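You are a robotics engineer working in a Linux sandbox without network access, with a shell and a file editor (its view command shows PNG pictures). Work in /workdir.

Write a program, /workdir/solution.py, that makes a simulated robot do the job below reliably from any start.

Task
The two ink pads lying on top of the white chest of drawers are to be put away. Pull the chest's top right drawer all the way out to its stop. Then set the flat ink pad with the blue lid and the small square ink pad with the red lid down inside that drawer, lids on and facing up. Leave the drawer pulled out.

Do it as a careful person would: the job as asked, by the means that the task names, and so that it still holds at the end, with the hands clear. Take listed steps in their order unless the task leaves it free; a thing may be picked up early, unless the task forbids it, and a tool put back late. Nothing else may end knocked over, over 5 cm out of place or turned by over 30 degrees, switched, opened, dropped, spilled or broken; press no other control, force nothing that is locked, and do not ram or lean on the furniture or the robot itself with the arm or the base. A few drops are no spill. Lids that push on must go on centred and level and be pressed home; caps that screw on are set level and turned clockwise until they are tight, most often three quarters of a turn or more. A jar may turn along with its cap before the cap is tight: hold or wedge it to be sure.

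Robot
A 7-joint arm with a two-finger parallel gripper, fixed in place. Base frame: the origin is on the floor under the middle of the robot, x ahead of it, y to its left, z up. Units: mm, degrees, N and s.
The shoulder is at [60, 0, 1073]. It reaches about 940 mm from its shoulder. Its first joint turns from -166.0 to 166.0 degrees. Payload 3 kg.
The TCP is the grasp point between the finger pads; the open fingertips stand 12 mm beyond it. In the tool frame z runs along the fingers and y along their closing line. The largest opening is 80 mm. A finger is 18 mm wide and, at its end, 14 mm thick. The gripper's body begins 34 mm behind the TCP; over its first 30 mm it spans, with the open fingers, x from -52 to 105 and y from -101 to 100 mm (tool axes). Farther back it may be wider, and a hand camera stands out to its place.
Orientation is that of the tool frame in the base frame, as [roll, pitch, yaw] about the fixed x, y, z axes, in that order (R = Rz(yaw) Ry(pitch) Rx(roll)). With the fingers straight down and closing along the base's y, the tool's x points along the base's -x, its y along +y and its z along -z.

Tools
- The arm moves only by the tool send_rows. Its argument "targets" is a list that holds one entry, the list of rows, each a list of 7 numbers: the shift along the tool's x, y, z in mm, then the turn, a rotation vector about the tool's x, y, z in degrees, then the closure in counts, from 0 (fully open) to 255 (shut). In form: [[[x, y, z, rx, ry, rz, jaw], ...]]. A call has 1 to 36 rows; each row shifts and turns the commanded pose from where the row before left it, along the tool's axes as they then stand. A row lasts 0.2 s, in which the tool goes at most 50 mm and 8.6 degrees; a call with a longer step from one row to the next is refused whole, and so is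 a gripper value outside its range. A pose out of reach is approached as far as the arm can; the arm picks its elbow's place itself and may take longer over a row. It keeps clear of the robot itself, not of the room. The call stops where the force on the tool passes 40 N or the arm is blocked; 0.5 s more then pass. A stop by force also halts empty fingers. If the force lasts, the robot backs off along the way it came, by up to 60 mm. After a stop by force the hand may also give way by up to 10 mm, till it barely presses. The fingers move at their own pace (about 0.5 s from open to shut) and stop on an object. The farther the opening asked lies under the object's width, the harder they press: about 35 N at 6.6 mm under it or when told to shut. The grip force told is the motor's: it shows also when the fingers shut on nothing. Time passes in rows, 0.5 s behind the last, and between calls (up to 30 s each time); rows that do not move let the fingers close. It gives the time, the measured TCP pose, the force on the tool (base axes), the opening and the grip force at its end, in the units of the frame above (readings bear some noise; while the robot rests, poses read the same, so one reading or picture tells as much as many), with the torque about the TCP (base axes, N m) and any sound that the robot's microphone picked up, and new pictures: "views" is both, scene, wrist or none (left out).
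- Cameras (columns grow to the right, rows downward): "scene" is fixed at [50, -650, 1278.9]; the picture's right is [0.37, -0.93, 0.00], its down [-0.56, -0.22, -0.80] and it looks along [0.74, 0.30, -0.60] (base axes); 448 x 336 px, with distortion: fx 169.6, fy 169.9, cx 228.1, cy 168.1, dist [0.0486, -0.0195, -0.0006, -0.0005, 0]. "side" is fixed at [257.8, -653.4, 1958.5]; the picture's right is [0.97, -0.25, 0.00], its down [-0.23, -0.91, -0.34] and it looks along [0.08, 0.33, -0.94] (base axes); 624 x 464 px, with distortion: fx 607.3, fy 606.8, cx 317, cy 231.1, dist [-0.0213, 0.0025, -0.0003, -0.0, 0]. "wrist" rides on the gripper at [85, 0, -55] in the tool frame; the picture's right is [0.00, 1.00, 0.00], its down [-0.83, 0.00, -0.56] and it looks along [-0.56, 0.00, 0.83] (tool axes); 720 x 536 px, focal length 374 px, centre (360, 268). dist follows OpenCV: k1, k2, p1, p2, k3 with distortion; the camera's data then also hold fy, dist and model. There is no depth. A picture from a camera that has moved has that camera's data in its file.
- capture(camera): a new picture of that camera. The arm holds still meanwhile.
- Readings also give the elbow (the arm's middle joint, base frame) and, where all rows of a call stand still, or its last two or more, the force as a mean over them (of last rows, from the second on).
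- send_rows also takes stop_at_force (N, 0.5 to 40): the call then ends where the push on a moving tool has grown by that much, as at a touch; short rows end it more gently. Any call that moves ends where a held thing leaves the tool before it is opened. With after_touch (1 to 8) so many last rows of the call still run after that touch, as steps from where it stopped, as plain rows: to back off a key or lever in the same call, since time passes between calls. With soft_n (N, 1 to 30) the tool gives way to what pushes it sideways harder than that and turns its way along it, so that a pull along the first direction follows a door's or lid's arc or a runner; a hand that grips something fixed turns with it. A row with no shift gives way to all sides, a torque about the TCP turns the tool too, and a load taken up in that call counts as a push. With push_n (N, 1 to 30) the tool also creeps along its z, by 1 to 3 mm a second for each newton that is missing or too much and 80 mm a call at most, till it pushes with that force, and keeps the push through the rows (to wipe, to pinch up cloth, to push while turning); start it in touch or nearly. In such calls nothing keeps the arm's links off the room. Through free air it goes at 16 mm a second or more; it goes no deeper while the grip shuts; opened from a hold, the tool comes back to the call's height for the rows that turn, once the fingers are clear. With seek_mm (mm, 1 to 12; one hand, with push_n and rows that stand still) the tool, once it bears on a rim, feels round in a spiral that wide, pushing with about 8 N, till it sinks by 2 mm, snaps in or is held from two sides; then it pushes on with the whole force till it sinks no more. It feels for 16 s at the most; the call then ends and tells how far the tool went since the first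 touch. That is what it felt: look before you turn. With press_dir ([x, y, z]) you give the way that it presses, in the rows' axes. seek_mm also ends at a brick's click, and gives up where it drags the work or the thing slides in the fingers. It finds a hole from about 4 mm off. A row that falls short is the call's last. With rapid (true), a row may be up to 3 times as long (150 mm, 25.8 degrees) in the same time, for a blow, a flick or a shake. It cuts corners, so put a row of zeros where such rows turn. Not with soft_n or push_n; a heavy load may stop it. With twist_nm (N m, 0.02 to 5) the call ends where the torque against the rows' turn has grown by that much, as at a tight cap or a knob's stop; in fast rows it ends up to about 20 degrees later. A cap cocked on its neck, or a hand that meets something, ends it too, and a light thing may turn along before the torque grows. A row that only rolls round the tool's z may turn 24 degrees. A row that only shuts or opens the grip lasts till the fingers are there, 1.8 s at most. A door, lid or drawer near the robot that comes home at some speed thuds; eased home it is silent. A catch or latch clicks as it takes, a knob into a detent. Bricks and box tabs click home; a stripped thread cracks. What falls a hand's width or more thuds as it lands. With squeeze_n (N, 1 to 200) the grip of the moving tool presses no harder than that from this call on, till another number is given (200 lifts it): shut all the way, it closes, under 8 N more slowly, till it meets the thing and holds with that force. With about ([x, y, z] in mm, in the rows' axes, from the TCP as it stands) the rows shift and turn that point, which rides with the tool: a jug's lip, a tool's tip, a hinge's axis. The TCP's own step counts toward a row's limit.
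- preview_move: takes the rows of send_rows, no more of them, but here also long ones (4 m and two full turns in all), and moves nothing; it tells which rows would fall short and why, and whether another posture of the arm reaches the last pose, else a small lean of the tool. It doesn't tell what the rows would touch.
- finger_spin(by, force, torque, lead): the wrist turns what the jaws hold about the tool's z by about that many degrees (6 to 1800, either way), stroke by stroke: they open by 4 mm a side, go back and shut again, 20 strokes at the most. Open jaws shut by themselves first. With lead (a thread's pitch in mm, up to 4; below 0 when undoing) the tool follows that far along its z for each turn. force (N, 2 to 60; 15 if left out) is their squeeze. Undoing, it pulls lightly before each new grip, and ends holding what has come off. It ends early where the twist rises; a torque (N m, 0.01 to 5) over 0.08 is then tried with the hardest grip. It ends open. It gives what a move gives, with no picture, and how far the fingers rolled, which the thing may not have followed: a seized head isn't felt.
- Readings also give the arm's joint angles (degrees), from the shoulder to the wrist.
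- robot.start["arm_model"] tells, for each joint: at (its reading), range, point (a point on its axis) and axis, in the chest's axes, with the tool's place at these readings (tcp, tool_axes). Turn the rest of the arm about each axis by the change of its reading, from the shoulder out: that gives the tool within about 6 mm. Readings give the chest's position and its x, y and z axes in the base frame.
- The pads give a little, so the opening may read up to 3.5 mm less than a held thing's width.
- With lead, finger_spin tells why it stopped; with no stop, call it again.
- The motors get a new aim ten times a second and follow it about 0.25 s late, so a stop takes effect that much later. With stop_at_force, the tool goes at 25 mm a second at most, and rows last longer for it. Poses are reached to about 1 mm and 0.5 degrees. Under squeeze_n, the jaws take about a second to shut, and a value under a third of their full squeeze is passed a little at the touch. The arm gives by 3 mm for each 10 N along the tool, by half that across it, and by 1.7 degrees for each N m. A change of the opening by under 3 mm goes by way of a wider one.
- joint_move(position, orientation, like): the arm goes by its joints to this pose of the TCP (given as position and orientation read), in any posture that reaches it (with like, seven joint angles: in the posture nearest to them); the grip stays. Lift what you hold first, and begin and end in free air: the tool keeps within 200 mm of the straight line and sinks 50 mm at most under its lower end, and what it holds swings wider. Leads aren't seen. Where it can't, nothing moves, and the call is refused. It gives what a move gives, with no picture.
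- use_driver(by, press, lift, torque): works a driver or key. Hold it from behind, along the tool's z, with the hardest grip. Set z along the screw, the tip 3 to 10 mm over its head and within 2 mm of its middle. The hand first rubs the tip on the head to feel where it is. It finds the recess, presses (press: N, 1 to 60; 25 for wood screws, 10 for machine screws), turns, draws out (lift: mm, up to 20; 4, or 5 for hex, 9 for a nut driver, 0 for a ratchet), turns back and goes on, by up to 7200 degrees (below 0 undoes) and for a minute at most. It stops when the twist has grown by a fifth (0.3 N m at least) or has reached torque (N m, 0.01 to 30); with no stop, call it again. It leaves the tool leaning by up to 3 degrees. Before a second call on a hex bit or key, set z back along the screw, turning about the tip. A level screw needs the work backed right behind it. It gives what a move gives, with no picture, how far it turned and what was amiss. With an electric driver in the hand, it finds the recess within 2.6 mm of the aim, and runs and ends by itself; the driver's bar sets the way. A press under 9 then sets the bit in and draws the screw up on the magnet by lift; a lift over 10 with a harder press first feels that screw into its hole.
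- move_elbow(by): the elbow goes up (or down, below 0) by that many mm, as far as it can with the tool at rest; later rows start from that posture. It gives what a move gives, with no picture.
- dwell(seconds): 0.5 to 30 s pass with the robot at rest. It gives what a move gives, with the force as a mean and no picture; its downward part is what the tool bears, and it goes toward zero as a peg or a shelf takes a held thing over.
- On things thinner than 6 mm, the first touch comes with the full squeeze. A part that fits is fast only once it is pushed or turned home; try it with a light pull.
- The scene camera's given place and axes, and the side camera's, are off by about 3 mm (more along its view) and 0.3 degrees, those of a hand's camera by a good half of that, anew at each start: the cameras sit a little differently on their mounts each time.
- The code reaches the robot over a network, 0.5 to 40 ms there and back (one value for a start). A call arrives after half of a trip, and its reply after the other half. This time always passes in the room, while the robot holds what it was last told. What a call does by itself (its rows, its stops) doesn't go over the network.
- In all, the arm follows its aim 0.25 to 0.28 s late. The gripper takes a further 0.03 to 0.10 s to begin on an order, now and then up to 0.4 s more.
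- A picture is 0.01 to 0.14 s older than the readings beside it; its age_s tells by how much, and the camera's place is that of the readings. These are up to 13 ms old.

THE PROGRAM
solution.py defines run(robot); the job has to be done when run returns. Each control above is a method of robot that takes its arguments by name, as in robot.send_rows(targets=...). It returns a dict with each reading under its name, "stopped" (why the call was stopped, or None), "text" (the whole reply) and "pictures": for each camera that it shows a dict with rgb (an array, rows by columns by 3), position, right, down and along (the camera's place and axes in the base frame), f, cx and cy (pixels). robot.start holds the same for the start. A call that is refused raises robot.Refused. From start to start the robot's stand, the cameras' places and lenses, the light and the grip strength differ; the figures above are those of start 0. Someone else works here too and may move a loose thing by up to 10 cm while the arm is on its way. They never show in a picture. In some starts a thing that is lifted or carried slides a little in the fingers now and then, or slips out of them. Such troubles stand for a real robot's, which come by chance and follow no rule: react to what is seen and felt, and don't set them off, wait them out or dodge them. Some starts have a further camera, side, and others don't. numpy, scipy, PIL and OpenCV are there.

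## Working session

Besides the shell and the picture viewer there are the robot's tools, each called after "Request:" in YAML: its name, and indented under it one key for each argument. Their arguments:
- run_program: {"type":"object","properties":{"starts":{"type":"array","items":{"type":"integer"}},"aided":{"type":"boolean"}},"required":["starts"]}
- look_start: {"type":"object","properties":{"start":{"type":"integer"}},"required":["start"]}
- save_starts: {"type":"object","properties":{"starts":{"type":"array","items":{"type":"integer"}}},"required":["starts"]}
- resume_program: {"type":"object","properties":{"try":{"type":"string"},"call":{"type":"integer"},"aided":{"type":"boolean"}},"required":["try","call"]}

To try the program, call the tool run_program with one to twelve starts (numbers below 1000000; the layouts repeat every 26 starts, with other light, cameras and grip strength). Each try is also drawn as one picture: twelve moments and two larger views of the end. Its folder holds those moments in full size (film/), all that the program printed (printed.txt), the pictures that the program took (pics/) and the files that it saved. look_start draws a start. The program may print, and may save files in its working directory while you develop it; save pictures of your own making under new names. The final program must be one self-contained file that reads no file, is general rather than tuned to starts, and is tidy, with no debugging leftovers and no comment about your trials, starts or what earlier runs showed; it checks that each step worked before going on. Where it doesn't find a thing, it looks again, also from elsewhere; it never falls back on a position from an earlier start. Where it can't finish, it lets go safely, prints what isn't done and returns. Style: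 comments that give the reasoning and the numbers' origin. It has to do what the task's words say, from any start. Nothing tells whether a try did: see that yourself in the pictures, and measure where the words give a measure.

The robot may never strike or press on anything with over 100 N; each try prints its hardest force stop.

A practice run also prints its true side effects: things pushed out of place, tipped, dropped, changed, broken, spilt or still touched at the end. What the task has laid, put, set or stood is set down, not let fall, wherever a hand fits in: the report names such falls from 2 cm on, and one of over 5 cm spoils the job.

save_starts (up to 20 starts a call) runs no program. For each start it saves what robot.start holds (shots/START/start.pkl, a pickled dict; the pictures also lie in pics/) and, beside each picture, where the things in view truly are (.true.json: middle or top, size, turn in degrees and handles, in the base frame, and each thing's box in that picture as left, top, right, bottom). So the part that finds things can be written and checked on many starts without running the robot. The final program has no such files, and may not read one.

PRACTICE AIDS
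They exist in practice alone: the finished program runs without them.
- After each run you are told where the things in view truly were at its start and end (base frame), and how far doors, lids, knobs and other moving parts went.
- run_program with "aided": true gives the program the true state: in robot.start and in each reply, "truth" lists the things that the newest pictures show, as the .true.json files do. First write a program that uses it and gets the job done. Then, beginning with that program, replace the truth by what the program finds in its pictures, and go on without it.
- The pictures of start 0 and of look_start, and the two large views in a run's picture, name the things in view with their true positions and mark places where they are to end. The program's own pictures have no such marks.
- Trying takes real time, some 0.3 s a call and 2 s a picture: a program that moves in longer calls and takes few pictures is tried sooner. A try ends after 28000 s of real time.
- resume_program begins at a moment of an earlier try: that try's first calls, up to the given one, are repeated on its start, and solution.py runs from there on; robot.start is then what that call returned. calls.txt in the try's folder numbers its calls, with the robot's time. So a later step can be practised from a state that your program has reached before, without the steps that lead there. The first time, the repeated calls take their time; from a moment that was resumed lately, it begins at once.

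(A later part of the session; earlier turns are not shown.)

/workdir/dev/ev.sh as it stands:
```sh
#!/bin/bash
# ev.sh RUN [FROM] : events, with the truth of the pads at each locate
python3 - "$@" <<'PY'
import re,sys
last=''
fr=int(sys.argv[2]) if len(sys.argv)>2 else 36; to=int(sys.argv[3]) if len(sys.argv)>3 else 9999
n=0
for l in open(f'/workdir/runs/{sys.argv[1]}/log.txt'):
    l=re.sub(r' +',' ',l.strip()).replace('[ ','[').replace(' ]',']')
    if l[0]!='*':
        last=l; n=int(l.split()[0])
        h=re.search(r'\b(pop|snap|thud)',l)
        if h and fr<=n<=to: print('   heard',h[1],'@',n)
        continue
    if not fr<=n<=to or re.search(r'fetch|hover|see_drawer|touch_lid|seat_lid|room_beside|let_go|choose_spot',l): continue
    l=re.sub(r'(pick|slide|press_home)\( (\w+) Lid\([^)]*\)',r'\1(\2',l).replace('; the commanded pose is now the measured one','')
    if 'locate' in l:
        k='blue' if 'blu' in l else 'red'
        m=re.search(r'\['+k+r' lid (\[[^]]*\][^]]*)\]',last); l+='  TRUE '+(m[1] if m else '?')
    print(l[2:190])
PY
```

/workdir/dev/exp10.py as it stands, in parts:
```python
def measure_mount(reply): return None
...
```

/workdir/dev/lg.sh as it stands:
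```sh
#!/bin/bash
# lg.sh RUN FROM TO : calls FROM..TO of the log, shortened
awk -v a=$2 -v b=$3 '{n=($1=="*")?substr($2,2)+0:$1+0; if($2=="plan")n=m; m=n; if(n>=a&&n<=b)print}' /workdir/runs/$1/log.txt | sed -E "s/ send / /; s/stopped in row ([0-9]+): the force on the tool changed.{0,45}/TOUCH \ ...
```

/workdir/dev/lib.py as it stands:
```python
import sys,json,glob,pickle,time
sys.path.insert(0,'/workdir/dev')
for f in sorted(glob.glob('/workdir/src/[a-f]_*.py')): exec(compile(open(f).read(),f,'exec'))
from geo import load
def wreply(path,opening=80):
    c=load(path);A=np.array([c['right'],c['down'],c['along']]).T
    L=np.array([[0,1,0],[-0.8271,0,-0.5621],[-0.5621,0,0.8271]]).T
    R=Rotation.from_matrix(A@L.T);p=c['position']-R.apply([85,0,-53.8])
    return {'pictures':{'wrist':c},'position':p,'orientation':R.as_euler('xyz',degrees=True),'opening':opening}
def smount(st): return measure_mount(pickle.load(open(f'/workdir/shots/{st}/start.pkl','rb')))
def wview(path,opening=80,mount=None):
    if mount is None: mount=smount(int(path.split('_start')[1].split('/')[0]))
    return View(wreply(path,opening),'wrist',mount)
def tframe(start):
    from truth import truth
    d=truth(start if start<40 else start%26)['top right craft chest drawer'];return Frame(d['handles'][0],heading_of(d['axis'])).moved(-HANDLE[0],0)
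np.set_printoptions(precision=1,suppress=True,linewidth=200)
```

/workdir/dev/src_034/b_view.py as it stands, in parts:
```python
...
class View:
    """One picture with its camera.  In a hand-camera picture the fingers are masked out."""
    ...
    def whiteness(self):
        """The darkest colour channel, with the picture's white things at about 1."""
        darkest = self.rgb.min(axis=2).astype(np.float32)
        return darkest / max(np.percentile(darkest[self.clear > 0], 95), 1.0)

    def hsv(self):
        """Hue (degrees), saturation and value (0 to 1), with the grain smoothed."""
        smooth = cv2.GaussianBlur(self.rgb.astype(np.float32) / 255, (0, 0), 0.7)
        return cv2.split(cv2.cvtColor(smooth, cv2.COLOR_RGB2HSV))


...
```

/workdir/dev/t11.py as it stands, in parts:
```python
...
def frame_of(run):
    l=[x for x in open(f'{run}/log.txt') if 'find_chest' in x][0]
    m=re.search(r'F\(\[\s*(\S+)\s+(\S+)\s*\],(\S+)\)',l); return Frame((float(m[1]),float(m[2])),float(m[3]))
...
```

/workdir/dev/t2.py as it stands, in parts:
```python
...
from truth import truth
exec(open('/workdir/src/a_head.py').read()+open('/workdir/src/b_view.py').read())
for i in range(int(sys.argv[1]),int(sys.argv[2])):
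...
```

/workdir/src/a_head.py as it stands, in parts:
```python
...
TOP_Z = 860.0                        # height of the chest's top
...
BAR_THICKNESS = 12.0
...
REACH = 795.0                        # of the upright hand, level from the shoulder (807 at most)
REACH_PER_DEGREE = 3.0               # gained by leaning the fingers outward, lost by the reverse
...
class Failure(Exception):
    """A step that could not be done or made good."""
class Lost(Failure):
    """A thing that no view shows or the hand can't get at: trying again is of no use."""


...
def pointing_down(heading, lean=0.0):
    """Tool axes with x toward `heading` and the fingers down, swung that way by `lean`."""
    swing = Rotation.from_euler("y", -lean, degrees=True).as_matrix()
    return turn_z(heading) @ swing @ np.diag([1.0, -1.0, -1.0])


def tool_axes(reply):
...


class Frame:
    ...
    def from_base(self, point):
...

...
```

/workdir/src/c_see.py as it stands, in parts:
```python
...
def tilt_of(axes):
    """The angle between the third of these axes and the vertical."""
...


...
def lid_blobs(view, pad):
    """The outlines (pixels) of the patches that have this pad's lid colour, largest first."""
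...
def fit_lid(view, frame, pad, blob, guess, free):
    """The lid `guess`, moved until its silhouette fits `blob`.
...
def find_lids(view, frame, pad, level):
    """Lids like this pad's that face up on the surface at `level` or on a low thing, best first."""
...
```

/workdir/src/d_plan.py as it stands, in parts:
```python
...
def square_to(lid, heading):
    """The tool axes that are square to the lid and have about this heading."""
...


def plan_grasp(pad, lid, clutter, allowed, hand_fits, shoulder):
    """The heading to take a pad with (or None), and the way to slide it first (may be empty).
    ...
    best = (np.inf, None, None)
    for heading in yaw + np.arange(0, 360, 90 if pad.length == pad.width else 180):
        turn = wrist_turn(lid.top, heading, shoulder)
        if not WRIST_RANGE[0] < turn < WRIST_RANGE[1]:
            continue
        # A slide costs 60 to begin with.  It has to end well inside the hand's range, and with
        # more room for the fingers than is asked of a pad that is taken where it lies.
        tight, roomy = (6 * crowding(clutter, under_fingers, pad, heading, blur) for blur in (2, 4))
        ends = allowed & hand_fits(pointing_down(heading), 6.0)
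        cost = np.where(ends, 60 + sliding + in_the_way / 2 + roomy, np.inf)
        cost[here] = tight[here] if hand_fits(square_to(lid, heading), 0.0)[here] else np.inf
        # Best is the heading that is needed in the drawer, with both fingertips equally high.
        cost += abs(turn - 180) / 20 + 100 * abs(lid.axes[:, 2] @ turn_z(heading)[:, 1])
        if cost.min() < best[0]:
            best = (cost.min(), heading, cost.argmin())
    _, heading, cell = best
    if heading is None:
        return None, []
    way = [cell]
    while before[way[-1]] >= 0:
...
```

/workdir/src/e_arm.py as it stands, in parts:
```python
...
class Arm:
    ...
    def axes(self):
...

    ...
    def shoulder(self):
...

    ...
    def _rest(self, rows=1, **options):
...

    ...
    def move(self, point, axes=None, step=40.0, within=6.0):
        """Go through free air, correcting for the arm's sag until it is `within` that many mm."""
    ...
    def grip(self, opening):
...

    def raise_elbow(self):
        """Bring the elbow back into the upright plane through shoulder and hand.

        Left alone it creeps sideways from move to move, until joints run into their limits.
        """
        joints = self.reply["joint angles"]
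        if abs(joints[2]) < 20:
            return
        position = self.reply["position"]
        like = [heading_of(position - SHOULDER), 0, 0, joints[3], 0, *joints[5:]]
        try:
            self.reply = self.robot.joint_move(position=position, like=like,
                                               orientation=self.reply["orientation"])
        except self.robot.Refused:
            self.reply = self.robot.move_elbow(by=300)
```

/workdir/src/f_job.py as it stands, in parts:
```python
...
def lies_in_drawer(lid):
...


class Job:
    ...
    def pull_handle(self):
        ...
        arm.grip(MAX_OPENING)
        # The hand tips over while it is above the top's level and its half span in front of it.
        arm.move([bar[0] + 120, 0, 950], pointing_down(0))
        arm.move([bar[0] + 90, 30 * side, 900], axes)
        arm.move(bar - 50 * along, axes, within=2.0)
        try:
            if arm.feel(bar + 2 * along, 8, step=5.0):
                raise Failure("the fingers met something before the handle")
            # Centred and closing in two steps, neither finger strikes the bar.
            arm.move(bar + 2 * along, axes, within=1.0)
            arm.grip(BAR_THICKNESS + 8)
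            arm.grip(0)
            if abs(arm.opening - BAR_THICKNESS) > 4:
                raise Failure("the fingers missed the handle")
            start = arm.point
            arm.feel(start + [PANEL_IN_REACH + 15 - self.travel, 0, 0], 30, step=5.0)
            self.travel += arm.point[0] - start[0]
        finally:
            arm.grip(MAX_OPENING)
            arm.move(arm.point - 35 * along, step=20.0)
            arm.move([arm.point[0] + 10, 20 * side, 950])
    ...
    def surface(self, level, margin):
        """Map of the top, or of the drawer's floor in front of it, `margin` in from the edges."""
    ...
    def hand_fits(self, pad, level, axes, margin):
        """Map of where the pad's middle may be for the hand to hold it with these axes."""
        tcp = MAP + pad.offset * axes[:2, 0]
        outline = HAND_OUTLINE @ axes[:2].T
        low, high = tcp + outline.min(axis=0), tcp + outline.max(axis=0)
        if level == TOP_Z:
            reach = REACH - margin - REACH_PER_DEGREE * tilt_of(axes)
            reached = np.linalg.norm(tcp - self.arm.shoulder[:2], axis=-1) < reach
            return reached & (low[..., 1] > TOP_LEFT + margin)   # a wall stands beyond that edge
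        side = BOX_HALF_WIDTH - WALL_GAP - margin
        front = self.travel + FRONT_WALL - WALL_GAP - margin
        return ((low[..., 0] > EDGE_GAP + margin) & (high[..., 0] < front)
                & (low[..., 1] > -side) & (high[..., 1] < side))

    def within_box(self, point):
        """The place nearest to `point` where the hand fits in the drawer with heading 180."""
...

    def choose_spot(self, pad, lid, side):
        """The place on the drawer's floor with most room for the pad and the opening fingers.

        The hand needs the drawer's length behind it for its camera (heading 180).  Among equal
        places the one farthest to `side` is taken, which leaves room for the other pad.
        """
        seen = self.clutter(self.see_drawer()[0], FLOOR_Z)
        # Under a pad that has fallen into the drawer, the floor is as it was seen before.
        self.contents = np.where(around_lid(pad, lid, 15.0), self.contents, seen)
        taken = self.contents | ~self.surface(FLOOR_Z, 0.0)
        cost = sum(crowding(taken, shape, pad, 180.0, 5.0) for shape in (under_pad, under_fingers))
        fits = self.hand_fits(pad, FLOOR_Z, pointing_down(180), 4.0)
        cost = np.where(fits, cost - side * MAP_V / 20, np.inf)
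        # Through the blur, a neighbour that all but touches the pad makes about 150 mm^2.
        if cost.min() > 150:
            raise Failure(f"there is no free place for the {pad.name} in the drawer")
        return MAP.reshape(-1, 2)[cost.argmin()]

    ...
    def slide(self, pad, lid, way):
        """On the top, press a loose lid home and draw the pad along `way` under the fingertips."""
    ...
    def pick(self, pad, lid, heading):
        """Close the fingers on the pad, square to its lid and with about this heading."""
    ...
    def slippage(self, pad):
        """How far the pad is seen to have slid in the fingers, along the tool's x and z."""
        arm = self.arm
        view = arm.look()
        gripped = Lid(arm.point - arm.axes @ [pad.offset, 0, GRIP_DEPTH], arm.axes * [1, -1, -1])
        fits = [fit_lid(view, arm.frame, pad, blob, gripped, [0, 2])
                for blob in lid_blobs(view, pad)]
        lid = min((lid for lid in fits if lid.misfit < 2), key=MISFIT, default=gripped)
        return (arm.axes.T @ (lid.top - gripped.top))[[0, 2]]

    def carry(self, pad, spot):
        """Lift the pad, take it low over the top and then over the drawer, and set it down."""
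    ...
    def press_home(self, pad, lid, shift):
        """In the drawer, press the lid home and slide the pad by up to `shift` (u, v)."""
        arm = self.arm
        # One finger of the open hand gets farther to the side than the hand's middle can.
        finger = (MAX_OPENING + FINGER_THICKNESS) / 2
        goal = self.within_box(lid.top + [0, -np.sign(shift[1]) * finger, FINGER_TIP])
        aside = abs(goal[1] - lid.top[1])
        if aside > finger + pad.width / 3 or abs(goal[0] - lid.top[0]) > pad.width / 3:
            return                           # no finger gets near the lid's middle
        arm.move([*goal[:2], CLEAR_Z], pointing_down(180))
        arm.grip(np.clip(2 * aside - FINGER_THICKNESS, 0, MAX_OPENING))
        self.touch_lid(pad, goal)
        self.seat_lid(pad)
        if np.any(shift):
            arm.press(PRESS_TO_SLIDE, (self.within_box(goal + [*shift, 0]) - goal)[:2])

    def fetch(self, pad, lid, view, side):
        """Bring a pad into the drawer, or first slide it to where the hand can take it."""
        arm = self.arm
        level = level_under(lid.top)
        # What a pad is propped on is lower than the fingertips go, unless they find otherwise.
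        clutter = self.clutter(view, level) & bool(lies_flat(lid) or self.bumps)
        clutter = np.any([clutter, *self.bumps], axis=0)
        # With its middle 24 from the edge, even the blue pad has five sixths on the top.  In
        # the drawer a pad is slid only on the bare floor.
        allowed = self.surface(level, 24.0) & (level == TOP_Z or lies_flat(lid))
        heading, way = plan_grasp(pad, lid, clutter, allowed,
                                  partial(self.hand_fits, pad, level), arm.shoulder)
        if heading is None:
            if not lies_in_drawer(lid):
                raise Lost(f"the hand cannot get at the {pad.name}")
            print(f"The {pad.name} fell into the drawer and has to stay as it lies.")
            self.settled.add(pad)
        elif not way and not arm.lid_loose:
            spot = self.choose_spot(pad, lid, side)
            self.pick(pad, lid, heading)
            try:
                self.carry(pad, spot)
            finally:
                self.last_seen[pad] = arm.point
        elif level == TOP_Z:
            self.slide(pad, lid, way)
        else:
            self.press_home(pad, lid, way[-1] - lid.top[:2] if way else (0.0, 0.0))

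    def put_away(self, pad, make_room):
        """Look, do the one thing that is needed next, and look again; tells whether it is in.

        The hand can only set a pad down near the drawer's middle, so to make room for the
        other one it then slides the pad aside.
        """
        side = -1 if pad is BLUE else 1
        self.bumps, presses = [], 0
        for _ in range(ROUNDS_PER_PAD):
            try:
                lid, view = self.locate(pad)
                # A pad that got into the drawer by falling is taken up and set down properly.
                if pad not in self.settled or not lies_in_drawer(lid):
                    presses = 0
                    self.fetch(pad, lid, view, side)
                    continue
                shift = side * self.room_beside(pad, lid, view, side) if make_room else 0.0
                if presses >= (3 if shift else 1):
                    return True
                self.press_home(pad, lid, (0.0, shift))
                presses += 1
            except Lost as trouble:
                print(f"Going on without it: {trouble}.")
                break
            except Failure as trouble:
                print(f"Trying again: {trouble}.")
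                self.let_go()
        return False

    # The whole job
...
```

```bash
cd /workdir; cat > dev/t13.py <<'EOF'
import sys; A=sys.argv[1:]; __name__='x'
exec(open('/workdir/dev/t11.py').read())
old=View.hsv
def new(self):
    smooth = cv2.GaussianBlur(self.rgb.astype(np.float32) / 255, (0, 0), 0.7)
    white = self.whiteness()
    cast = smooth[(white > 0.6) & (white < 1.0) & (self.clear > 0)]
    cast = np.median(cast / cast.max(axis=1, keepdims=True), axis=0)
    self.cast=cast
    return cv2.split(cv2.cvtColor(smooth / cast, cv2.COLOR_RGB2HSV))
for run in A:
    fr=frame_of(run); mount=measure_mount(wreply(f'{run}/pics/000_wrist.png',80.2))
    L=open(f'{run}/log.txt').read().split('\n')
    pics=sorted(glob.glob(f'{run}/pics/*_wrist.png'))[1:]
    k=-1; o=''; casts=[]
    for i,l in enumerate(L):
        if "'views': 'wrist'" not in l: continue
        k+=1; op=float(re.search(r' op (\S+)',l)[1])
        m=re.search(r'(slippage|locate|hover)\( (\w+)',L[i+1]) if i+1<len(L) else None
        if not m or k>=len(pics) or k>32: continue
        pad=BLUE if m[2]=='blu' else RED
        r=wreply(pics[k],op); view=View(r,'wrist',mount)
        point=fr.from_base(r['position']); axes=fr.axes.T@tool_axes(r)
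        res=[]
        for f in (old,new):
            View.hsv=f
            if m[1]=='slippage':
                g=Lid(point-axes@[pad.offset,0,GRIP_DEPTH],axes*[1,-1,-1])
                b=lid_blobs(view,pad); res.append(fit_lid(view,fr,pad,b[0],g,[0,2]) if b else None)
            else:
                ls=find_lids(view,fr,pad,FLOOR_Z if point[0]>100 else TOP_Z); res.append(ls[0] if ls else None)
        casts.append(view.cast)
        a,b=res
        if a is None or b is None: o+=f' {m[1][0]}{m[2][0]}:{a is not None}/{b is not None}'
        elif np.isfinite(a.misfit) or np.isfinite(b.misfit): o+=f' {m[1][0]}{m[2][0]}:{a.misfit:.1f}/{b.misfit:.1f}'+(f'(d{np.linalg.norm(a.top-b.top):.1f})' if np.linalg.norm(a.top-b.top)>0.7 else '')
    print(run[-9:],np.round(np.min(casts,0)*100),np.round(np.max(casts,0)*100),o)
EOF
python3 dev/t13.py runs/047_start* runs/040_start*
```

```text
start2003 [100.  97.  92.] [100.  99.  94.]  lb:0.2/0.2 hb:0.3/0.3 lb:0.2/0.2 hb:0.5/0.4 sb:0.4/0.4 sb:0.7/0.6 lb:0.4/0.5 lb:0.4/0.4 lr:0.5/0.4 hr:0.3/0.3 lr:0.5/0.4 lr:0.4/0.4
start2104 [ 94.  98. 100.] [ 96. 100. 100.]  lb:0.2/0.2 hb:0.3/0.3 lb:0.2/0.2 hb:0.4/0.4 sb:0.4/0.4 sb:0.5/0.6 lb:0.4/0.4 lb:0.4/0.4 lr:0.3/0.3 hr:0.3/0.2 lr:0.3/0.3 lr:0.3/0.4
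start2205 [ 99. 100.  96.] [100. 100.  98.]  lb:0.2/0.3 hb:0.3/0.3 lb:0.2/0.2 hb:0.5/0.5 sb:0.5/0.5 sb:0.7/0.7 lb:0.4/0.4 lb:0.4/0.4 lr:0.4/0.4 hr:0.2/0.2 lr:0.4/0.4 hr:0.3/0.2 lr:0.4/0.4 lr:0.4/0.4
start2306 [100.  96.  90.] [100. 100.  95.]  lb:0.2/0.2 hb:0.6/0.6 sb:0.6/0.5 sb:0.8/0.6 lb:0.4/0.4 lb:0.5/0.4 lr:0.5/0.5 hr:0.3/0.3 lr:0.6/0.5 hr:0.4/0.4 lr:0.5/0.5 hr:0.3/0.3 lr:0.5/0.4 lr:0.5/0.3
start2407 [99. 99. 95.] [100. 100.  97.]  lb:0.2/0.2 hb:0.6/0.6 lb:0.2/0.2 hb:0.7/0.6 sb:0.5/0.5 sb:0.7/0.6 lb:0.4/0.4 lb:0.4/0.4 lr:0.3/0.2 hr:0.3/0.2 lr:0.4/0.3 lr:0.4/0.3
start2508 [ 98. 100.  96.] [100. 100.  98.]  lb:0.2/0.2 hb:0.6/0.5 sb:0.5/0.5 sb:0.6/0.6 lb:0.4/0.4 lb:0.4/0.4 lr:0.3/0.3 hr:0.3/0.3 lr:0.4/0.4 lr:0.4/0.4
start2609 [ 98. 100.  98.] [ 99. 100.  99.]  lb:0.2/0.2 hb:0.3/0.3 lb:0.3/0.2 hb:0.4/0.4 lb:0.2/0.2 hb:0.5/0.5 sb:0.4/0.4 lb:0.2/0.2 hb:0.3/0.3 lb:0.2/0.2 hb:0.3/0.3 lb:0.2/0.2 hb:0.3/0.3 lb:0.2/0.2 hb:0.3/0.3 lb:0.2/0.2 hb:0.3/0.3 lb:0.2/0.2 hb:0.3/0.3 lb:0.2/0.2 hb:0.3/0.3 lb:0.2/0.2 hb:0.4/0.4 lb:0.2/0.2 hb:0.4/0.3
start2710 [100.  89.  82.] [100.  91.  84.]  lb:0.4/0.2 hb:0.9/0.7 sb:0.7/0.5 sb:1.6/0.5(d0.9) lb:0.4/0.4(d2.2) hb:0.4/0.3 sb:0.8/0.7 sb:2.9/0.8(d1.3) lb:0.4/0.4(d2.8) hb:0.4/0.4 sb:0.7/0.7 sb:3.8/0.7(d4.2) lb:0.4/0.4(d3.3) lr:0.4/0.3 lr:0.4/0.3 lr:0.3/0.3 lr:0.3/0.3
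start2811 [ 90. 100.  98.] [ 92. 100. 100.]  lb:0.3/0.2 hb:0.4/0.5 lb:0.3/0.2 hb:0.4/0.5 sb:0.3/0.4 sb:0.4/0.6 lb:0.5/0.4 lb:0.4/0.3 lr:0.2/0.3 hr:0.3/0.3 lr:0.4/0.3 lr:0.3/0.3
start2912 [100.  97.  92.] [100.  98.  93.]  lb:0.2/0.2 hb:0.7/0.6 sb:0.6/0.4 sb:0.7/0.6 lb:0.4/0.4 lb:0.5/0.4 lr:0.4/0.3 hr:0.2/0.3 lr:0.4/0.3 lr:0.5/0.4
start3023 [100.  97.  92.] [100. 100.  96.]  lb:0.2/0.1 hb:0.3/0.3 lb:0.2/0.2 hb:0.5/0.4 sb:0.4/0.4 sb:0.6/0.6 lb:0.4/0.4 lb:0.4/0.4 lr:0.4/0.3 hr:0.2/0.2 lr:0.4/0.4 lr:0.4/0.4
start3119 [100.  97.  91.] [100.  98.  93.]  lb:0.3/0.2 hb:0.5/0.4 lb:0.3/0.2 hb:0.7/0.6 sb:0.4/0.4 lb:False/False lr:0.4/0.3 hr:0.3/0.2 sr:0.2/inf(d2.1) sr:0.2/0.2 lr:0.4/0.3 lr:0.5/0.5 lr:0.4/0.4 lr:0.4/0.4
40_start0 [ 96. 100.  98.] [ 98. 100. 100.]  lb:0.2/0.2 hb:0.5/0.6 sb:0.4/0.4 sb:0.5/0.5 lb:0.5/0.4 lb:0.5/0.4 lr:0.3/0.3 hr:0.2/0.2 lr:0.3/0.3 lr:0.4/0.4
0_start14 [100.  96.  91.] [100.  97.  93.]  lb:0.2/0.2 hb:0.4/0.4 lb:0.2/0.2 hb:0.6/0.5 sb:0.5/0.3 sb:0.6/0.5 lb:0.4/0.4 lb:0.5/0.4 lr:0.4/0.3 hr:0.3/0.2 sr:0.2/0.2 sr:inf/0.1(d2.1) lr:0.5/0.4 lr:0.5/0.3
40_start2 [100.  96.  91.] [100.  99.  95.]  lb:0.2/0.2 hb:0.6/0.6 sb:0.5/0.4 sb:0.6/0.5 lb:0.4/0.4 lb:0.5/0.4 lr:0.4/0.4 hr:0.3/0.3 lr:0.3/0.3 hr:0.2/0.2 lr:0.4/0.3 hr:0.3/0.4 lr:0.5/0.3 lr:0.4/0.4
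40_start3 [100.  95.  88.] [100.  97.  91.]  lb:0.2/0.2 hb:0.6/0.5 lb:0.2/0.2 hb:0.6/0.5 sb:0.6/0.4 sb:0.7/0.6 lb:0.4/0.4 lb:0.5/0.4 lr:0.5/0.4 hr:0.3/0.2 lr:0.5/0.4 lr:0.6/0.4
40_start7 [100.  93.  89.] [100.  95.  90.]  lb:0.2/0.3 hb:0.2/0.3 lb:0.2/0.2 hb:0.5/0.4 sb:0.5/0.4 sb:0.7/0.5 lb:0.4/0.4 lb:0.4/0.4 lr:0.5/0.4 hr:0.3/0.2 sr:0.2/0.2 sr:0.3/0.2 lr:0.5/0.3 lr:0.5/0.4
_start919 [100.  96.  92.] [100.  97.  93.]  lb:0.2/0.2 hb:0.3/0.3 lb:0.2/0.2 hb:0.6/0.5 sb:0.5/0.4 sb:0.7/0.5 lb:0.4/0.4 lb:0.4/0.4 lr:0.5/0.4 hr:0.3/0.2 lr:0.5/0.4 hr:0.3/0.2 lr:0.5/0.4 lr:0.4/0.4
```

```bash
cd /workdir; cp -r src dev/src_047; python3 - <<'EOF'
import re
def sub(f,a,b):
    s=open(f).read(); assert s.count(a)==1,(f,a,s.count(a)); open(f,'w').write(s.replace(a,b))
sub('src/b_view.py','''        """Hue (degrees), saturation and value (0 to 1), with the grain smoothed."""
        smooth = cv2.GaussianBlur(self.rgb.astype(np.float32) / 255, (0, 0), 0.7)
        return cv2.split(cv2.cvtColor(smooth, cv2.COLOR_RGB2HSV))
''','''        """Hue (degrees), saturation and value (0 to 1), rid of grain and colour cast."""
        smooth = cv2.GaussianBlur(self.rgb.astype(np.float32) / 255, (0, 0), 0.7)
        # White and light grey things show the cast, but for the brightest, which may be clipped.
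        grey = smooth[(np.abs(self.whiteness() - 0.8) < 0.2) & (self.clear > 0)]
        cast = np.median(grey / grey.max(axis=1, keepdims=True), axis=0)
        return cv2.split(cv2.cvtColor(smooth / cast, cv2.COLOR_RGB2HSV))
''')
sub('src/d_plan.py','''        ends = allowed & hand_fits(pointing_down(heading), 6.0)
        cost = np.where(ends, 60 + sliding + in_the_way / 2 + roomy, np.inf)
        cost[here] = tight[here] if hand_fits(square_to(lid, heading), 0.0)[here] else np.inf
''','''        just, well = (hand_fits(square_to(lid, heading), margin) for margin in (0.0, 6.0))
        cost = np.where(allowed & well, 60 + sliding + in_the_way / 2 + roomy, np.inf)
        cost[here] = tight[here] if just[here] else np.inf
''')
sub('src/f_job.py','''            reach = REACH - margin - REACH_PER_DEGREE * tilt_of(axes)
            reached = np.linalg.norm(tcp - self.arm.shoulder[:2], axis=-1) < reach
''','''            outward = tcp - self.arm.shoulder[:2]
            distance = np.linalg.norm(outward, axis=-1)
            # The hand comes over the pad upright, so only a lean inward changes the reach.
            lean = np.degrees(np.arcsin(outward @ axes[:2, 2] / distance))
            reached = distance < REACH - margin + REACH_PER_DEGREE * np.minimum(lean, 0)
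''')
sub('src/f_job.py','''raise Failure(f"there is no free place''','''raise Lost(f"there is no free place''')
sub('src/a_head.py','''    """A thing that no view shows or the hand can't get at: trying again is of no use."""''',
 '''    """A pad that no view shows, or the hand can't take or set down: no use in trying again."""''')
sub('src/f_job.py','''        fits = [fit_lid(view, arm.frame, pad, blob, gripped, [0, 2])
                for blob in lid_blobs(view, pad)]
        lid = min((lid for lid in fits if lid.misfit < 2), key=MISFIT, default=gripped)
        return (arm.axes.T @ (lid.top - gripped.top))[[0, 2]]
''','''        # So near the camera, the held lid is by far the largest patch of its colour.
        blobs = lid_blobs(view, pad)
        lid = fit_lid(view, arm.frame, pad, blobs[0], gripped, [0, 2]) if blobs else gripped
        slid = (arm.axes.T @ (lid.top - gripped.top))[[0, 2]]
        # A fit that is poor, or would put the pad outside the fingers, tells nothing.
        return slid if lid.misfit < 2 and np.abs(slid).max() < pad.length / 2 else np.zeros(2)
''')
sub('src/f_job.py','''        """In the drawer, press the lid home and slide the pad by up to `shift` (u, v)."""
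''','''        """In the drawer, press the lid home and slide the pad by up to `shift` (u, v).

        Tells whether a finger could get near enough to the lid's middle for that.
        """
''')
sub('src/f_job.py','''            return                           # no finger gets near the lid's middle
''','''            return False
''')
sub('src/f_job.py','''(self.within_box(goal + [*shift, 0]) - goal)[:2])
''','''(self.within_box(goal + [*shift, 0]) - goal)[:2])
        return True
''')
s=open('src/f_job.py').read()
a=s.index("        # With its middle 24 from the edge"); b=s.index("    def put_away")
s=s[:a]+'''        # With its middle 24 from the edge, even the blue pad has five sixths on the top.
        heading, way = plan_grasp(pad, lid, clutter, self.surface(level, 24.0),
                                  partial(self.hand_fits, pad, level), arm.shoulder)
        if heading is None:
            self.leave(pad, lid)
        elif not way and not arm.lid_loose:
            spot = self.choose_spot(pad, lid, side)
            self.pick(pad, lid, heading)
            try:
                self.carry(pad, spot)
            finally:
                self.last_seen[pad] = arm.point
        elif level == TOP_Z:
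            self.slide(pad, lid, way)
        elif not self.press_home(pad, lid, way[-1] - lid.top[:2] if way else (0.0, 0.0)):
            self.leave(pad, lid)

    def leave(self, pad, lid):
        """Give up on a pad that the hand cannot get at."""
        if not lies_in_drawer(lid):
            raise Lost(f"the hand cannot get at the {pad.name}")
        print(f"The {pad.name} fell into the drawer and has to stay as it lies.")
        self.settled.add(pad)

'''+s[b:]
open('src/f_job.py','w').write(s)
sub('src/f_job.py','''            # Centred and closing in two steps, neither finger strikes the bar.
            arm.move(bar + 2 * along, axes, within=1.0)
            arm.grip(BAR_THICKNESS + 8)
            arm.grip(0)
''','''            # Centred and closing slowly, neither finger strikes the bar.
            arm.move(bar + 2 * along, axes, within=1.0)
            arm.pinch()
''')
sub('src/e_arm.py','''    def raise_elbow(self):''','''    def pinch(self):
        """Shut the fingers slowly, as they do under 8 N, and then squeeze with no limit."""
        self.jaw = 255
        for squeeze in (7, 200):
            self._rest(squeeze_n=squeeze)

    def raise_elbow(self):''')
EOF
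grep -n "tilt_of" src/*.py; awk 'length>100{print FILENAME": "FNR}' src/*.py; dev/build.sh dev
```

```text
src/c_see.py:71:def tilt_of(axes):
src/c_see.py:162:                   and lowest > -0.04 * distance and tilt_of(free.axes) < 40)
1263 solution.py
```

Request:
run_program:
  starts: [2609,2710,2811,3119]
  aided: true

```text
start 2609: the program ran to its end; ended at 235 s after 130 calls; force stops 0; side effects: none; picture: runs/050_start2609/film.png
truly, at the start (base frame, mm): top right craft chest drawer middle [715.0, 596.0, 735.0], slid to 0.0 (shut 0.0, open 343.0); blue ink pad middle [376.0, 787.0, 867.0], turned -45.0 degrees; red ink cube middle [565.0, 594.0, 867.0], turned -45.0 degrees
truly, at the end (base frame, mm): top right craft chest drawer middle [472.0, 354.0, 735.0], slid to 342.9 (shut 0.0, open 343.0); blue ink pad middle [383.0, 367.0, 707.0], turned 45.0 degrees; top right craft chest drawer inside top [513.0, 394.0, 699.0], turned -45.0 degrees; red ink cube lid middle [467.0, 314.0, 713.0], turned -45.0 degrees; blue ink pad lid middle [383.0, 367.0, 713.0], turned 45.0 degrees; orange ink pad lid middle [544.0, 341.0, 713.0], turned -48.0 degrees; pink ink pad lid middle [458.0, 427.0, 713.0], turned -42.0 degrees; kitchen scale tare button middle [726.0, 458.0, 879.0], slid to -0.0 (shut 0.0, open 2.0); orange ink pad middle [544.0, 341.0, 707.0], turned -48.0 degrees; pink ink pad middle [458.0, 427.0, 707.0], turned -42.0 degrees; purple ink pad lid middle [615.0, 412.0, 713.0], turned -42.0 degrees; brown ink pad lid middle [529.0, 498.0, 713.0], turned -45.0 degrees; purple ink pad middle [615.0, 412.0, 707.0], turned -42.0 degrees; brown ink pad middle [529.0, 498.0, 707.0], turned -45.0 degrees; kitchen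 scale middle [742.0, 559.0, 869.0], turned -42.0 degrees; bundle of envelopes middle [551.0, 736.0, 867.0], turned -41.0 degrees
truly, parts that move: top right craft chest drawer slides from 0 (shut) to 343 (open) mm: 0 at the start, 0 to 343 on the way, 342.9 at the end; kitchen scale tare button slides from 0 (shut) to 2 (open) mm: -0 at the start, -0 to -0 on the way, -0 at the end; second right craft chest drawer slides from 0 (shut) to 343 (open) mm: 0 at the start, 0 to 0 on the way, 0 at the end; stamp press lid turns from 0 (shut) to 178 (open) degrees: -0 at the start, -0 to -0 on the way, -0 at the end; top left craft chest drawer slides from 0 (shut) to 343 (open) mm: 0 at the start, 0 to 0 on the way, 0 at the end; third right craft chest drawer slides from 0 (shut) to 343 (open) mm: 0 at the start, 0 to 0 on the way, 0 at the end; second left craft chest drawer slides from 0 (shut) to 343 (open) mm: 0 at the start, 0 to 0 on the way, 0 at the end
Both ink pads lie in the drawer, and the drawer is out at its stop.

start 2710: the program ran to its end; ended at 221 s after 116 calls; force stops 0; side effects: none; picture: runs/050_start2710/film.png
truly, at the start (base frame, mm): top right craft chest drawer middle [827.0, -84.0, 735.0], slid to 0.0 (shut 0.0, open 343.0); blue ink pad middle [722.0, 290.0, 867.0], turned -90.0 degrees; red ink cube middle [720.0, 20.0, 867.0], turned -90.0 degrees; red ink cube lid middle [720.0, 20.0, 874.0], turned -90.0 degrees; kitchen scale tare button middle [737.0, -189.0, 879.0], slid to -0.0 (shut 0.0, open 2.0)
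truly, at the end (base frame, mm): top right craft chest drawer middle [484.0, -84.0, 735.0], slid to 342.9 (shut 0.0, open 343.0); blue ink pad middle [431.0, -15.0, 707.0], turned 0.0 degrees; top right craft chest drawer inside top [541.0, -84.0, 699.0], turned -90.0 degrees; red ink cube middle [453.0, -107.0, 707.0], turned -90.0 degrees; red ink cube lid middle [453.0, -107.0, 713.0], turned -90.0 degrees; blue ink pad lid middle [431.0, -15.0, 713.0], turned 0.0 degrees; orange ink pad lid middle [526.0, -144.0, 713.0], turned -93.0 degrees; pink ink pad lid middle [526.0, -22.0, 713.0], turned -87.0 degrees; kitchen scale tare button middle [737.0, -189.0, 879.0], slid to -0.0 (shut 0.0, open 2.0); orange ink pad middle [526.0, -144.0, 707.0], turned -93.0 degrees; pink ink pad middle [526.0, -22.0, 707.0], turned -87.0 degrees; purple ink pad lid middle [626.0, -144.0, 713.0], turned -87.0 degrees; brown ink pad lid middle [626.0, -22.0, 713.0], turned -90.0 degrees; purple ink pad middle [626.0, -144.0, 707.0], turned -87.0 degrees; brown ink pad middle [626.0, -22.0, 707.0], turned -90.0 degrees; kitchen scale middle [820.0, -130.0, 869.0], turned -87.0 degrees
truly, parts that move: top right craft chest drawer slides from 0 (shut) to 343 (open) mm: 0 at the start, 0 to 343 on the way, 342.9 at the end; kitchen scale tare button slides from 0 (shut) to 2 (open) mm: -0 at the start, -0 to -0 on the way, -0 at the end; second right craft chest drawer slides from 0 (shut) to 343 (open) mm: 0 at the start, 0 to 0 on the way, 0 at the end; stamp press lid turns from 0 (shut) to 178 (open) degrees: -0 at the start, -0 to -0 on the way, -0 at the end; top left craft chest drawer slides from 0 (shut) to 343 (open) mm: 0 at the start, 0 to 0 on the way, 0 at the end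; third right craft chest drawer slides from 0 (shut) to 343 (open) mm: 0 at the start, 0 to 0 on the way, 0 at the end; second left craft chest drawer slides from 0 (shut) to 343 (open) mm: 0 at the start, 0 to 0 on the way, 0 at the end
Both ink pads lie in the drawer, and the drawer is out at its stop.

start 2811: the program ran to its end; ended at 271 s after 152 calls; force stops 0; side effects: none; picture: runs/050_start2811/film.png
truly, at the start (base frame, mm): top right craft chest drawer middle [680.0, 561.0, 735.0], slid to 0.0 (shut 0.0, open 343.0); blue ink pad middle [341.0, 752.0, 867.0], turned -45.0 degrees; red ink cube middle [530.0, 559.0, 867.0], turned -45.0 degrees; blue ink pad lid middle [341.0, 752.0, 874.0], turned -45.0 degrees
truly, at the end (base frame, mm): top right craft chest drawer middle [437.0, 318.0, 735.0], slid to 342.9 (shut 0.0, open 343.0); blue ink pad middle [349.0, 332.0, 707.0], turned 45.0 degrees; top right craft chest drawer inside top [477.0, 359.0, 699.0], turned -45.0 degrees; red ink cube middle [433.0, 283.0, 707.0], turned -45.0 degrees; red ink cube lid middle [433.0, 283.0, 713.0], turned -45.0 degrees; blue ink pad lid middle [349.0, 332.0, 713.0], turned 45.0 degrees; orange ink pad lid middle [509.0, 305.0, 713.0], turned -48.0 degrees; pink ink pad lid middle [423.0, 392.0, 713.0], turned -42.0 degrees; kitchen scale tare button middle [690.0, 423.0, 879.0], slid to -0.0 (shut 0.0, open 2.0); orange ink pad middle [509.0, 305.0, 707.0], turned -48.0 degrees; pink ink pad middle [423.0, 392.0, 707.0], turned -42.0 degrees; purple ink pad lid middle [580.0, 376.0, 713.0], turned -42.0 degrees; brown ink pad lid middle [494.0, 462.0, 713.0], turned -45.0 degrees; purple ink pad middle [580.0,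 376.0, 707.0], turned -42.0 degrees; brown ink pad middle [494.0, 462.0, 707.0], turned -45.0 degrees; kitchen scale middle [707.0, 523.0, 869.0], turned -42.0 degrees
truly, parts that move: top right craft chest drawer slides from 0 (shut) to 343 (open) mm: 0 at the start, 0 to 343 on the way, 342.9 at the end; kitchen scale tare button slides from 0 (shut) to 2 (open) mm: -0 at the start, -0 to -0 on the way, -0 at the end; second right craft chest drawer slides from 0 (shut) to 343 (open) mm: 0 at the start, 0 to 0 on the way, 0 at the end; stamp press lid turns from 0 (shut) to 178 (open) degrees: -0 at the start, -0 to -0 on the way, -0 at the end; top left craft chest drawer slides from 0 (shut) to 343 (open) mm: 0 at the start, 0 to 0 on the way, 0 at the end; third right craft chest drawer slides from 0 (shut) to 343 (open) mm: 0 at the start, 0 to 0 on the way, 0 at the end; second left craft chest drawer slides from 0 (shut) to 343 (open) mm: 0 at the start, 0 to 0 on the way, 0 at the end
Trying again: a move was stopped: stopped in row 1: the held thing left the tool; the commanded pose is now the measured one.
Both ink pads lie in the drawer, and the drawer is out at its stop.

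start 3119: the program ran to its end; ended at 236 s after 135 calls; force stops 0; side effects: none; picture: runs/050_start3119/film.png
truly, at the start (base frame, mm): top right craft chest drawer middle [750.0, 561.0, 735.0], slid to 0.0 (shut 0.0, open 343.0); blue ink pad middle [412.0, 752.0, 867.0], turned -45.0 degrees; red ink cube middle [601.0, 559.0, 867.0], turned -45.0 degrees
truly, at the end (base frame, mm): top right craft chest drawer middle [508.0, 318.0, 735.0], slid to 342.9 (shut 0.0, open 343.0); blue ink pad middle [421.0, 331.0, 707.0], turned 45.0 degrees; top right craft chest drawer inside top [548.0, 359.0, 699.0], turned -45.0 degrees; red ink cube middle [488.0, 265.0, 707.0], turned -45.0 degrees; red ink cube lid middle [488.0, 265.0, 713.0], turned -45.0 degrees; blue ink pad lid middle [421.0, 331.0, 713.0], turned 45.0 degrees; orange ink pad lid middle [580.0, 305.0, 713.0], turned -48.0 degrees; pink ink pad lid middle [494.0, 392.0, 713.0], turned -42.0 degrees; kitchen scale tare button middle [761.0, 423.0, 879.0], slid to -0.0 (shut 0.0, open 2.0); orange ink pad middle [580.0, 305.0, 707.0], turned -48.0 degrees; pink ink pad middle [494.0, 392.0, 707.0], turned -42.0 degrees; purple ink pad lid middle [650.0, 376.0, 713.0], turned -42.0 degrees; brown ink pad lid middle [564.0, 462.0, 713.0], turned -45.0 degrees; purple ink pad middle [650.0, 376.0, 707.0], turned -42.0 degrees; brown ink pad middle [564.0, 462.0, 707.0], turned -45.0 degrees; kitchen scale middle [778.0, 523.0, 869.0], turned -42.0 degrees
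truly, parts that move: top right craft chest drawer slides from 0 (shut) to 343 (open) mm: 0 at the start, 0 to 343 on the way, 342.9 at the end; kitchen scale tare button slides from 0 (shut) to 2 (open) mm: -0 at the start, -0 to -0 on the way, -0 at the end; second right craft chest drawer slides from 0 (shut) to 343 (open) mm: 0 at the start, 0 to 0 on the way, 0 at the end; stamp press lid turns from 0 (shut) to 178 (open) degrees: -0 at the start, -0 to -0 on the way, -0 at the end; top left craft chest drawer slides from 0 (shut) to 343 (open) mm: 0 at the start, 0 to 0 on the way, 0 at the end; third right craft chest drawer slides from 0 (shut) to 343 (open) mm: 0 at the start, 0 to 0 on the way, 0 at the end; second left craft chest drawer slides from 0 (shut) to 343 (open) mm: 0 at the start, 0 to 0 on the way, 0 at the end
Both ink pads lie in the drawer, and the drawer is out at its stop.
```

```bash
cd /workdir; ls runs | tail -6; wc -l solution.py src/*.py; dev/ev.sh 050_start2811 36 200; for d in runs/050_start*; do grep -h "squeeze_n" $d/log.txt | cut -c1-120 | tr -s ' '; done
```

```text
048_start2306
049_start2306
050_start2609
050_start2710
050_start2811
050_start3119
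  1263 solution.py
   110 src/a_head.py
   141 src/b_view.py
   167 src/c_see.py
   122 src/d_plan.py
   136 src/e_arm.py
   533 src/f_job.py
  2472 total
@38 locate( blu) -> (Lid([-56.2 -373.7 880.],89.9,tilt 0.0) )  TRUE [-56.9 -374.3 874.] y90 t0
plan -> (89.9 ([-50. -380.] [-42. -380.]))
@46 slide(blu ([-50. -380.] [-42. -380.])) -> None
@51 locate( blu) -> (Lid([-40.3 -379.7 880.],90.1,tilt 0.0) )  TRUE [-40.7 -380.6 874.] y90 t0
plan -> (90.1 ())
@62 pick(blu 90.1) -> None
@64 slippage( blu) -> [-0.2 0.6]
@69 slippage( blu) -> [-0.3 0.1]
@71 carry( blu [236. -24.]) -> None
@76 locate( blu) -> (Lid([236.6 -21.7 719.],0.4,tilt 0.0) )  TRUE [234.8 -22.6 713.] y-180 t0
@83 press_home(blu (0.0 -54.0)) -> True
@88 locate( blu) -> (Lid([236.2 -71.9 719.],0.6,tilt 0.0) )  TRUE [234.1 -71.4 713.] y-180 t0
@88 put_away( blu) -> True
@91 locate( red) -> (Lid([-53.9 -103.6 880.],0.3,tilt 0.0) )  TRUE [-54.4 -104.2 874.] y90 t0
plan -> (180.3 ())
@101 pick(red 180.3) -> None
@103 slippage( red) -> [0. 0.]
@108 carry( red [214. 24.]) !! a move was stopped: stopped in row 1: the held thing left the tool
@112 locate( red) -> (Lid([217.6 26.6 719.],-0.1,tilt 0.0) )  TRUE [215.6 26.2 713.] y90 t0
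plan -> (179.9 ())
@126 pick(red 179.9) -> None
@128 slippage( red) -> [0. 0.]
@130 slippage( red) -> [0. 0.]
@132 carry( red [214. 24.]) -> None
@136 locate( red) -> (Lid([213.4 24.9 719.],89.7,tilt 0.0) )  TRUE [211.4 24.8 713.] y90 t0
@142 press_home(red (0.0 0.0)) -> True
@148 locate( red) -> (Lid([211.4 23.6 719.],90.2,tilt 0.0) )  TRUE [209.3 22.6 713.] y90 t0
@148 put_away( red) -> True
@152 check() -> ()
15 send 1 {'squeeze_n': 7} t34.4 p[ 22.2 -0.6 750.2] F[-0.2, 0.5, 0.6] op 12.0 q[ 26 56 7 101 129 61 -71] e[ 434 
16 send 1 {'squeeze_n': 200} t35.7 p[ 22.2 -0.6 750.2] F[0.2, -0.8, -0.5] op 12.0 q[ 26 56 7 101 129 61 -70] e[ 434
16 send 1 {'squeeze_n': 7} t35.8 p[ 22.7 -1.4 750.1] F[-0.1, 1.3, 0.1] op 11.9 q[-17 47 -5 122 128 78 -74] e[ 334 
17 send 1 {'squeeze_n': 200} t37.1 p[ 22.7 -1.4 750.1] F[0.8, -0.5, -0.2] op 11.9 q[-17 47 -5 122 128 78 -74] e[ 334
16 send 1 {'squeeze_n': 7} t34.1 p[ 22.9 -1.6 750.3] F[0.0, 0.2, -0.8] op 11.8 q[ 37 51 -6 112 135 72 -70] e[ 382 
17 send 1 {'squeeze_n': 200} t34.8 p[ 22.9 -1.6 750.3] F[-0.4, -0.4, 0.4] op 11.8 q[ 37 51 -6 112 135 72 -70] e[ 382
15 send 1 {'squeeze_n': 7} t34.5 p[ 23.5 -1.4 750.4] F[0.3, -1.0, 0.1] op 11.7 q[ 10 59 20 98 116 55 -71] e[ 450 
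16 send 1 {'squeeze_n': 200} t35.7 p[ 23.5 -1.4 750.5] F[-0.1, 0.2, 0.0] op 11.7 q[ 10 59 20 98 116 54 -71] e[ 450 
```

```bash
cd /workdir; dev/lg.sh 050_start2811 101 112
```

```text
101 1 t185.9 p[ -52.7 -103.6 873.5] F[0.1, 0.4, 0.0] op 37.6 q[ 26 50 33 80 -30 58 -160] e[ 386 10 1218]
* @101 pick( red Lid([ -53.9 -103.6 880. ],0.3,tilt 0.0) 180.3) -> None
102 2 t186.9 p[ -53.6 -102.7 914.9] F[-1.0, -0.2, -1.4] op 37.6 q[ 25 48 35 79 -29 62 -161] e[ 395 10 1237]
103 1 look t187.6 p[ -53.9 -102.8 915.1] F[-0.6, -0.2, -1.0] op 37.6 q[ 25 48 35 79 -29 62 -161] e[ 395 10 1237]
* @103 slippage( red) -> [0. 0.]
104 1 t188.4 p[ -46.3 -102.6 913.1] F[0.3, 0.1, -1.3] op 37.6 q[ 24 46 35 82 -29 61 -160] e[ 398 11 1242]
105 1 t189.3 p[-45.2 -79.5 914.1] F[0.6, -1.0, 0.1] op 37.6 q[ 22 46 35 82 -28 61 -162] e[ 403 24 1247]
106 5 t190.9 p[ 56.8 20.9 911.9] F[0.1, -0.9, 0.5] op 37.6 q[ 3 29 39 111 -24 48 -170] e[ 483 59 1317]
107 7 t192.8 p[216.9 26.2 778.9] F[-0.6, -0.5, -0.1] op 38.1 q[ 1 26 29 141 -39 20 -160] e[ 500 72 1323]
108 1 t194.0 p[214.7 24.5 780.2] F[-1.1, 0.6, 0.8] op 0.0 q[ 1 26 29 140 -38 20 -160] e[ 500 75 1325] stopped in row 1: the held thing left the tool; the commanded pose is now the measured one
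* @108 carry( red [214. 24.]) !! a move was stopped: stopped in row 1: the held thing left the tool; the commanded pose is now the measured one
* @108 fetch( red Lid([ -53.9 -103.6 880. ],0.3,tilt 0.0) 1) !! a move was stopped: stopped in row 1: the held thing left the tool; the commanded pose is now the measured one
* @108 let_go() -> None
109 6 t196.0 p[213.9 24.6 931.8] F[0.6, -0.4, 0.2] op 0.0 q[ -17 -2 54 144 3 38 -190] e[ 598 -41 1391]
110 1 t197.1 p[213.9 24.7 931.3] F[0.2, -0.1, 0.4] op 79.8 q[ -17 -2 54 144 3 38 -190] e[ 598 -41 1391]
111 1 t197.9 p[195.3 0.7 929.3] F[0.3, -0.1, 0.3] op 79.8 q[ -16 2 56 141 -3 38 -183] e[ 587 -24 1388]
112 1 look t198.6 p[195.4 0.8 929.3] F[-0.1, -0.9, -1.0] op 79.8 q[ -16 2 56 141 -3 38 -183] e[ 587 -24 1388]
* @112 locate( red) -> (Lid([217.6 26.6 719. ],-0.1,tilt 0.0) )
* plan -> (179.9 ())
```

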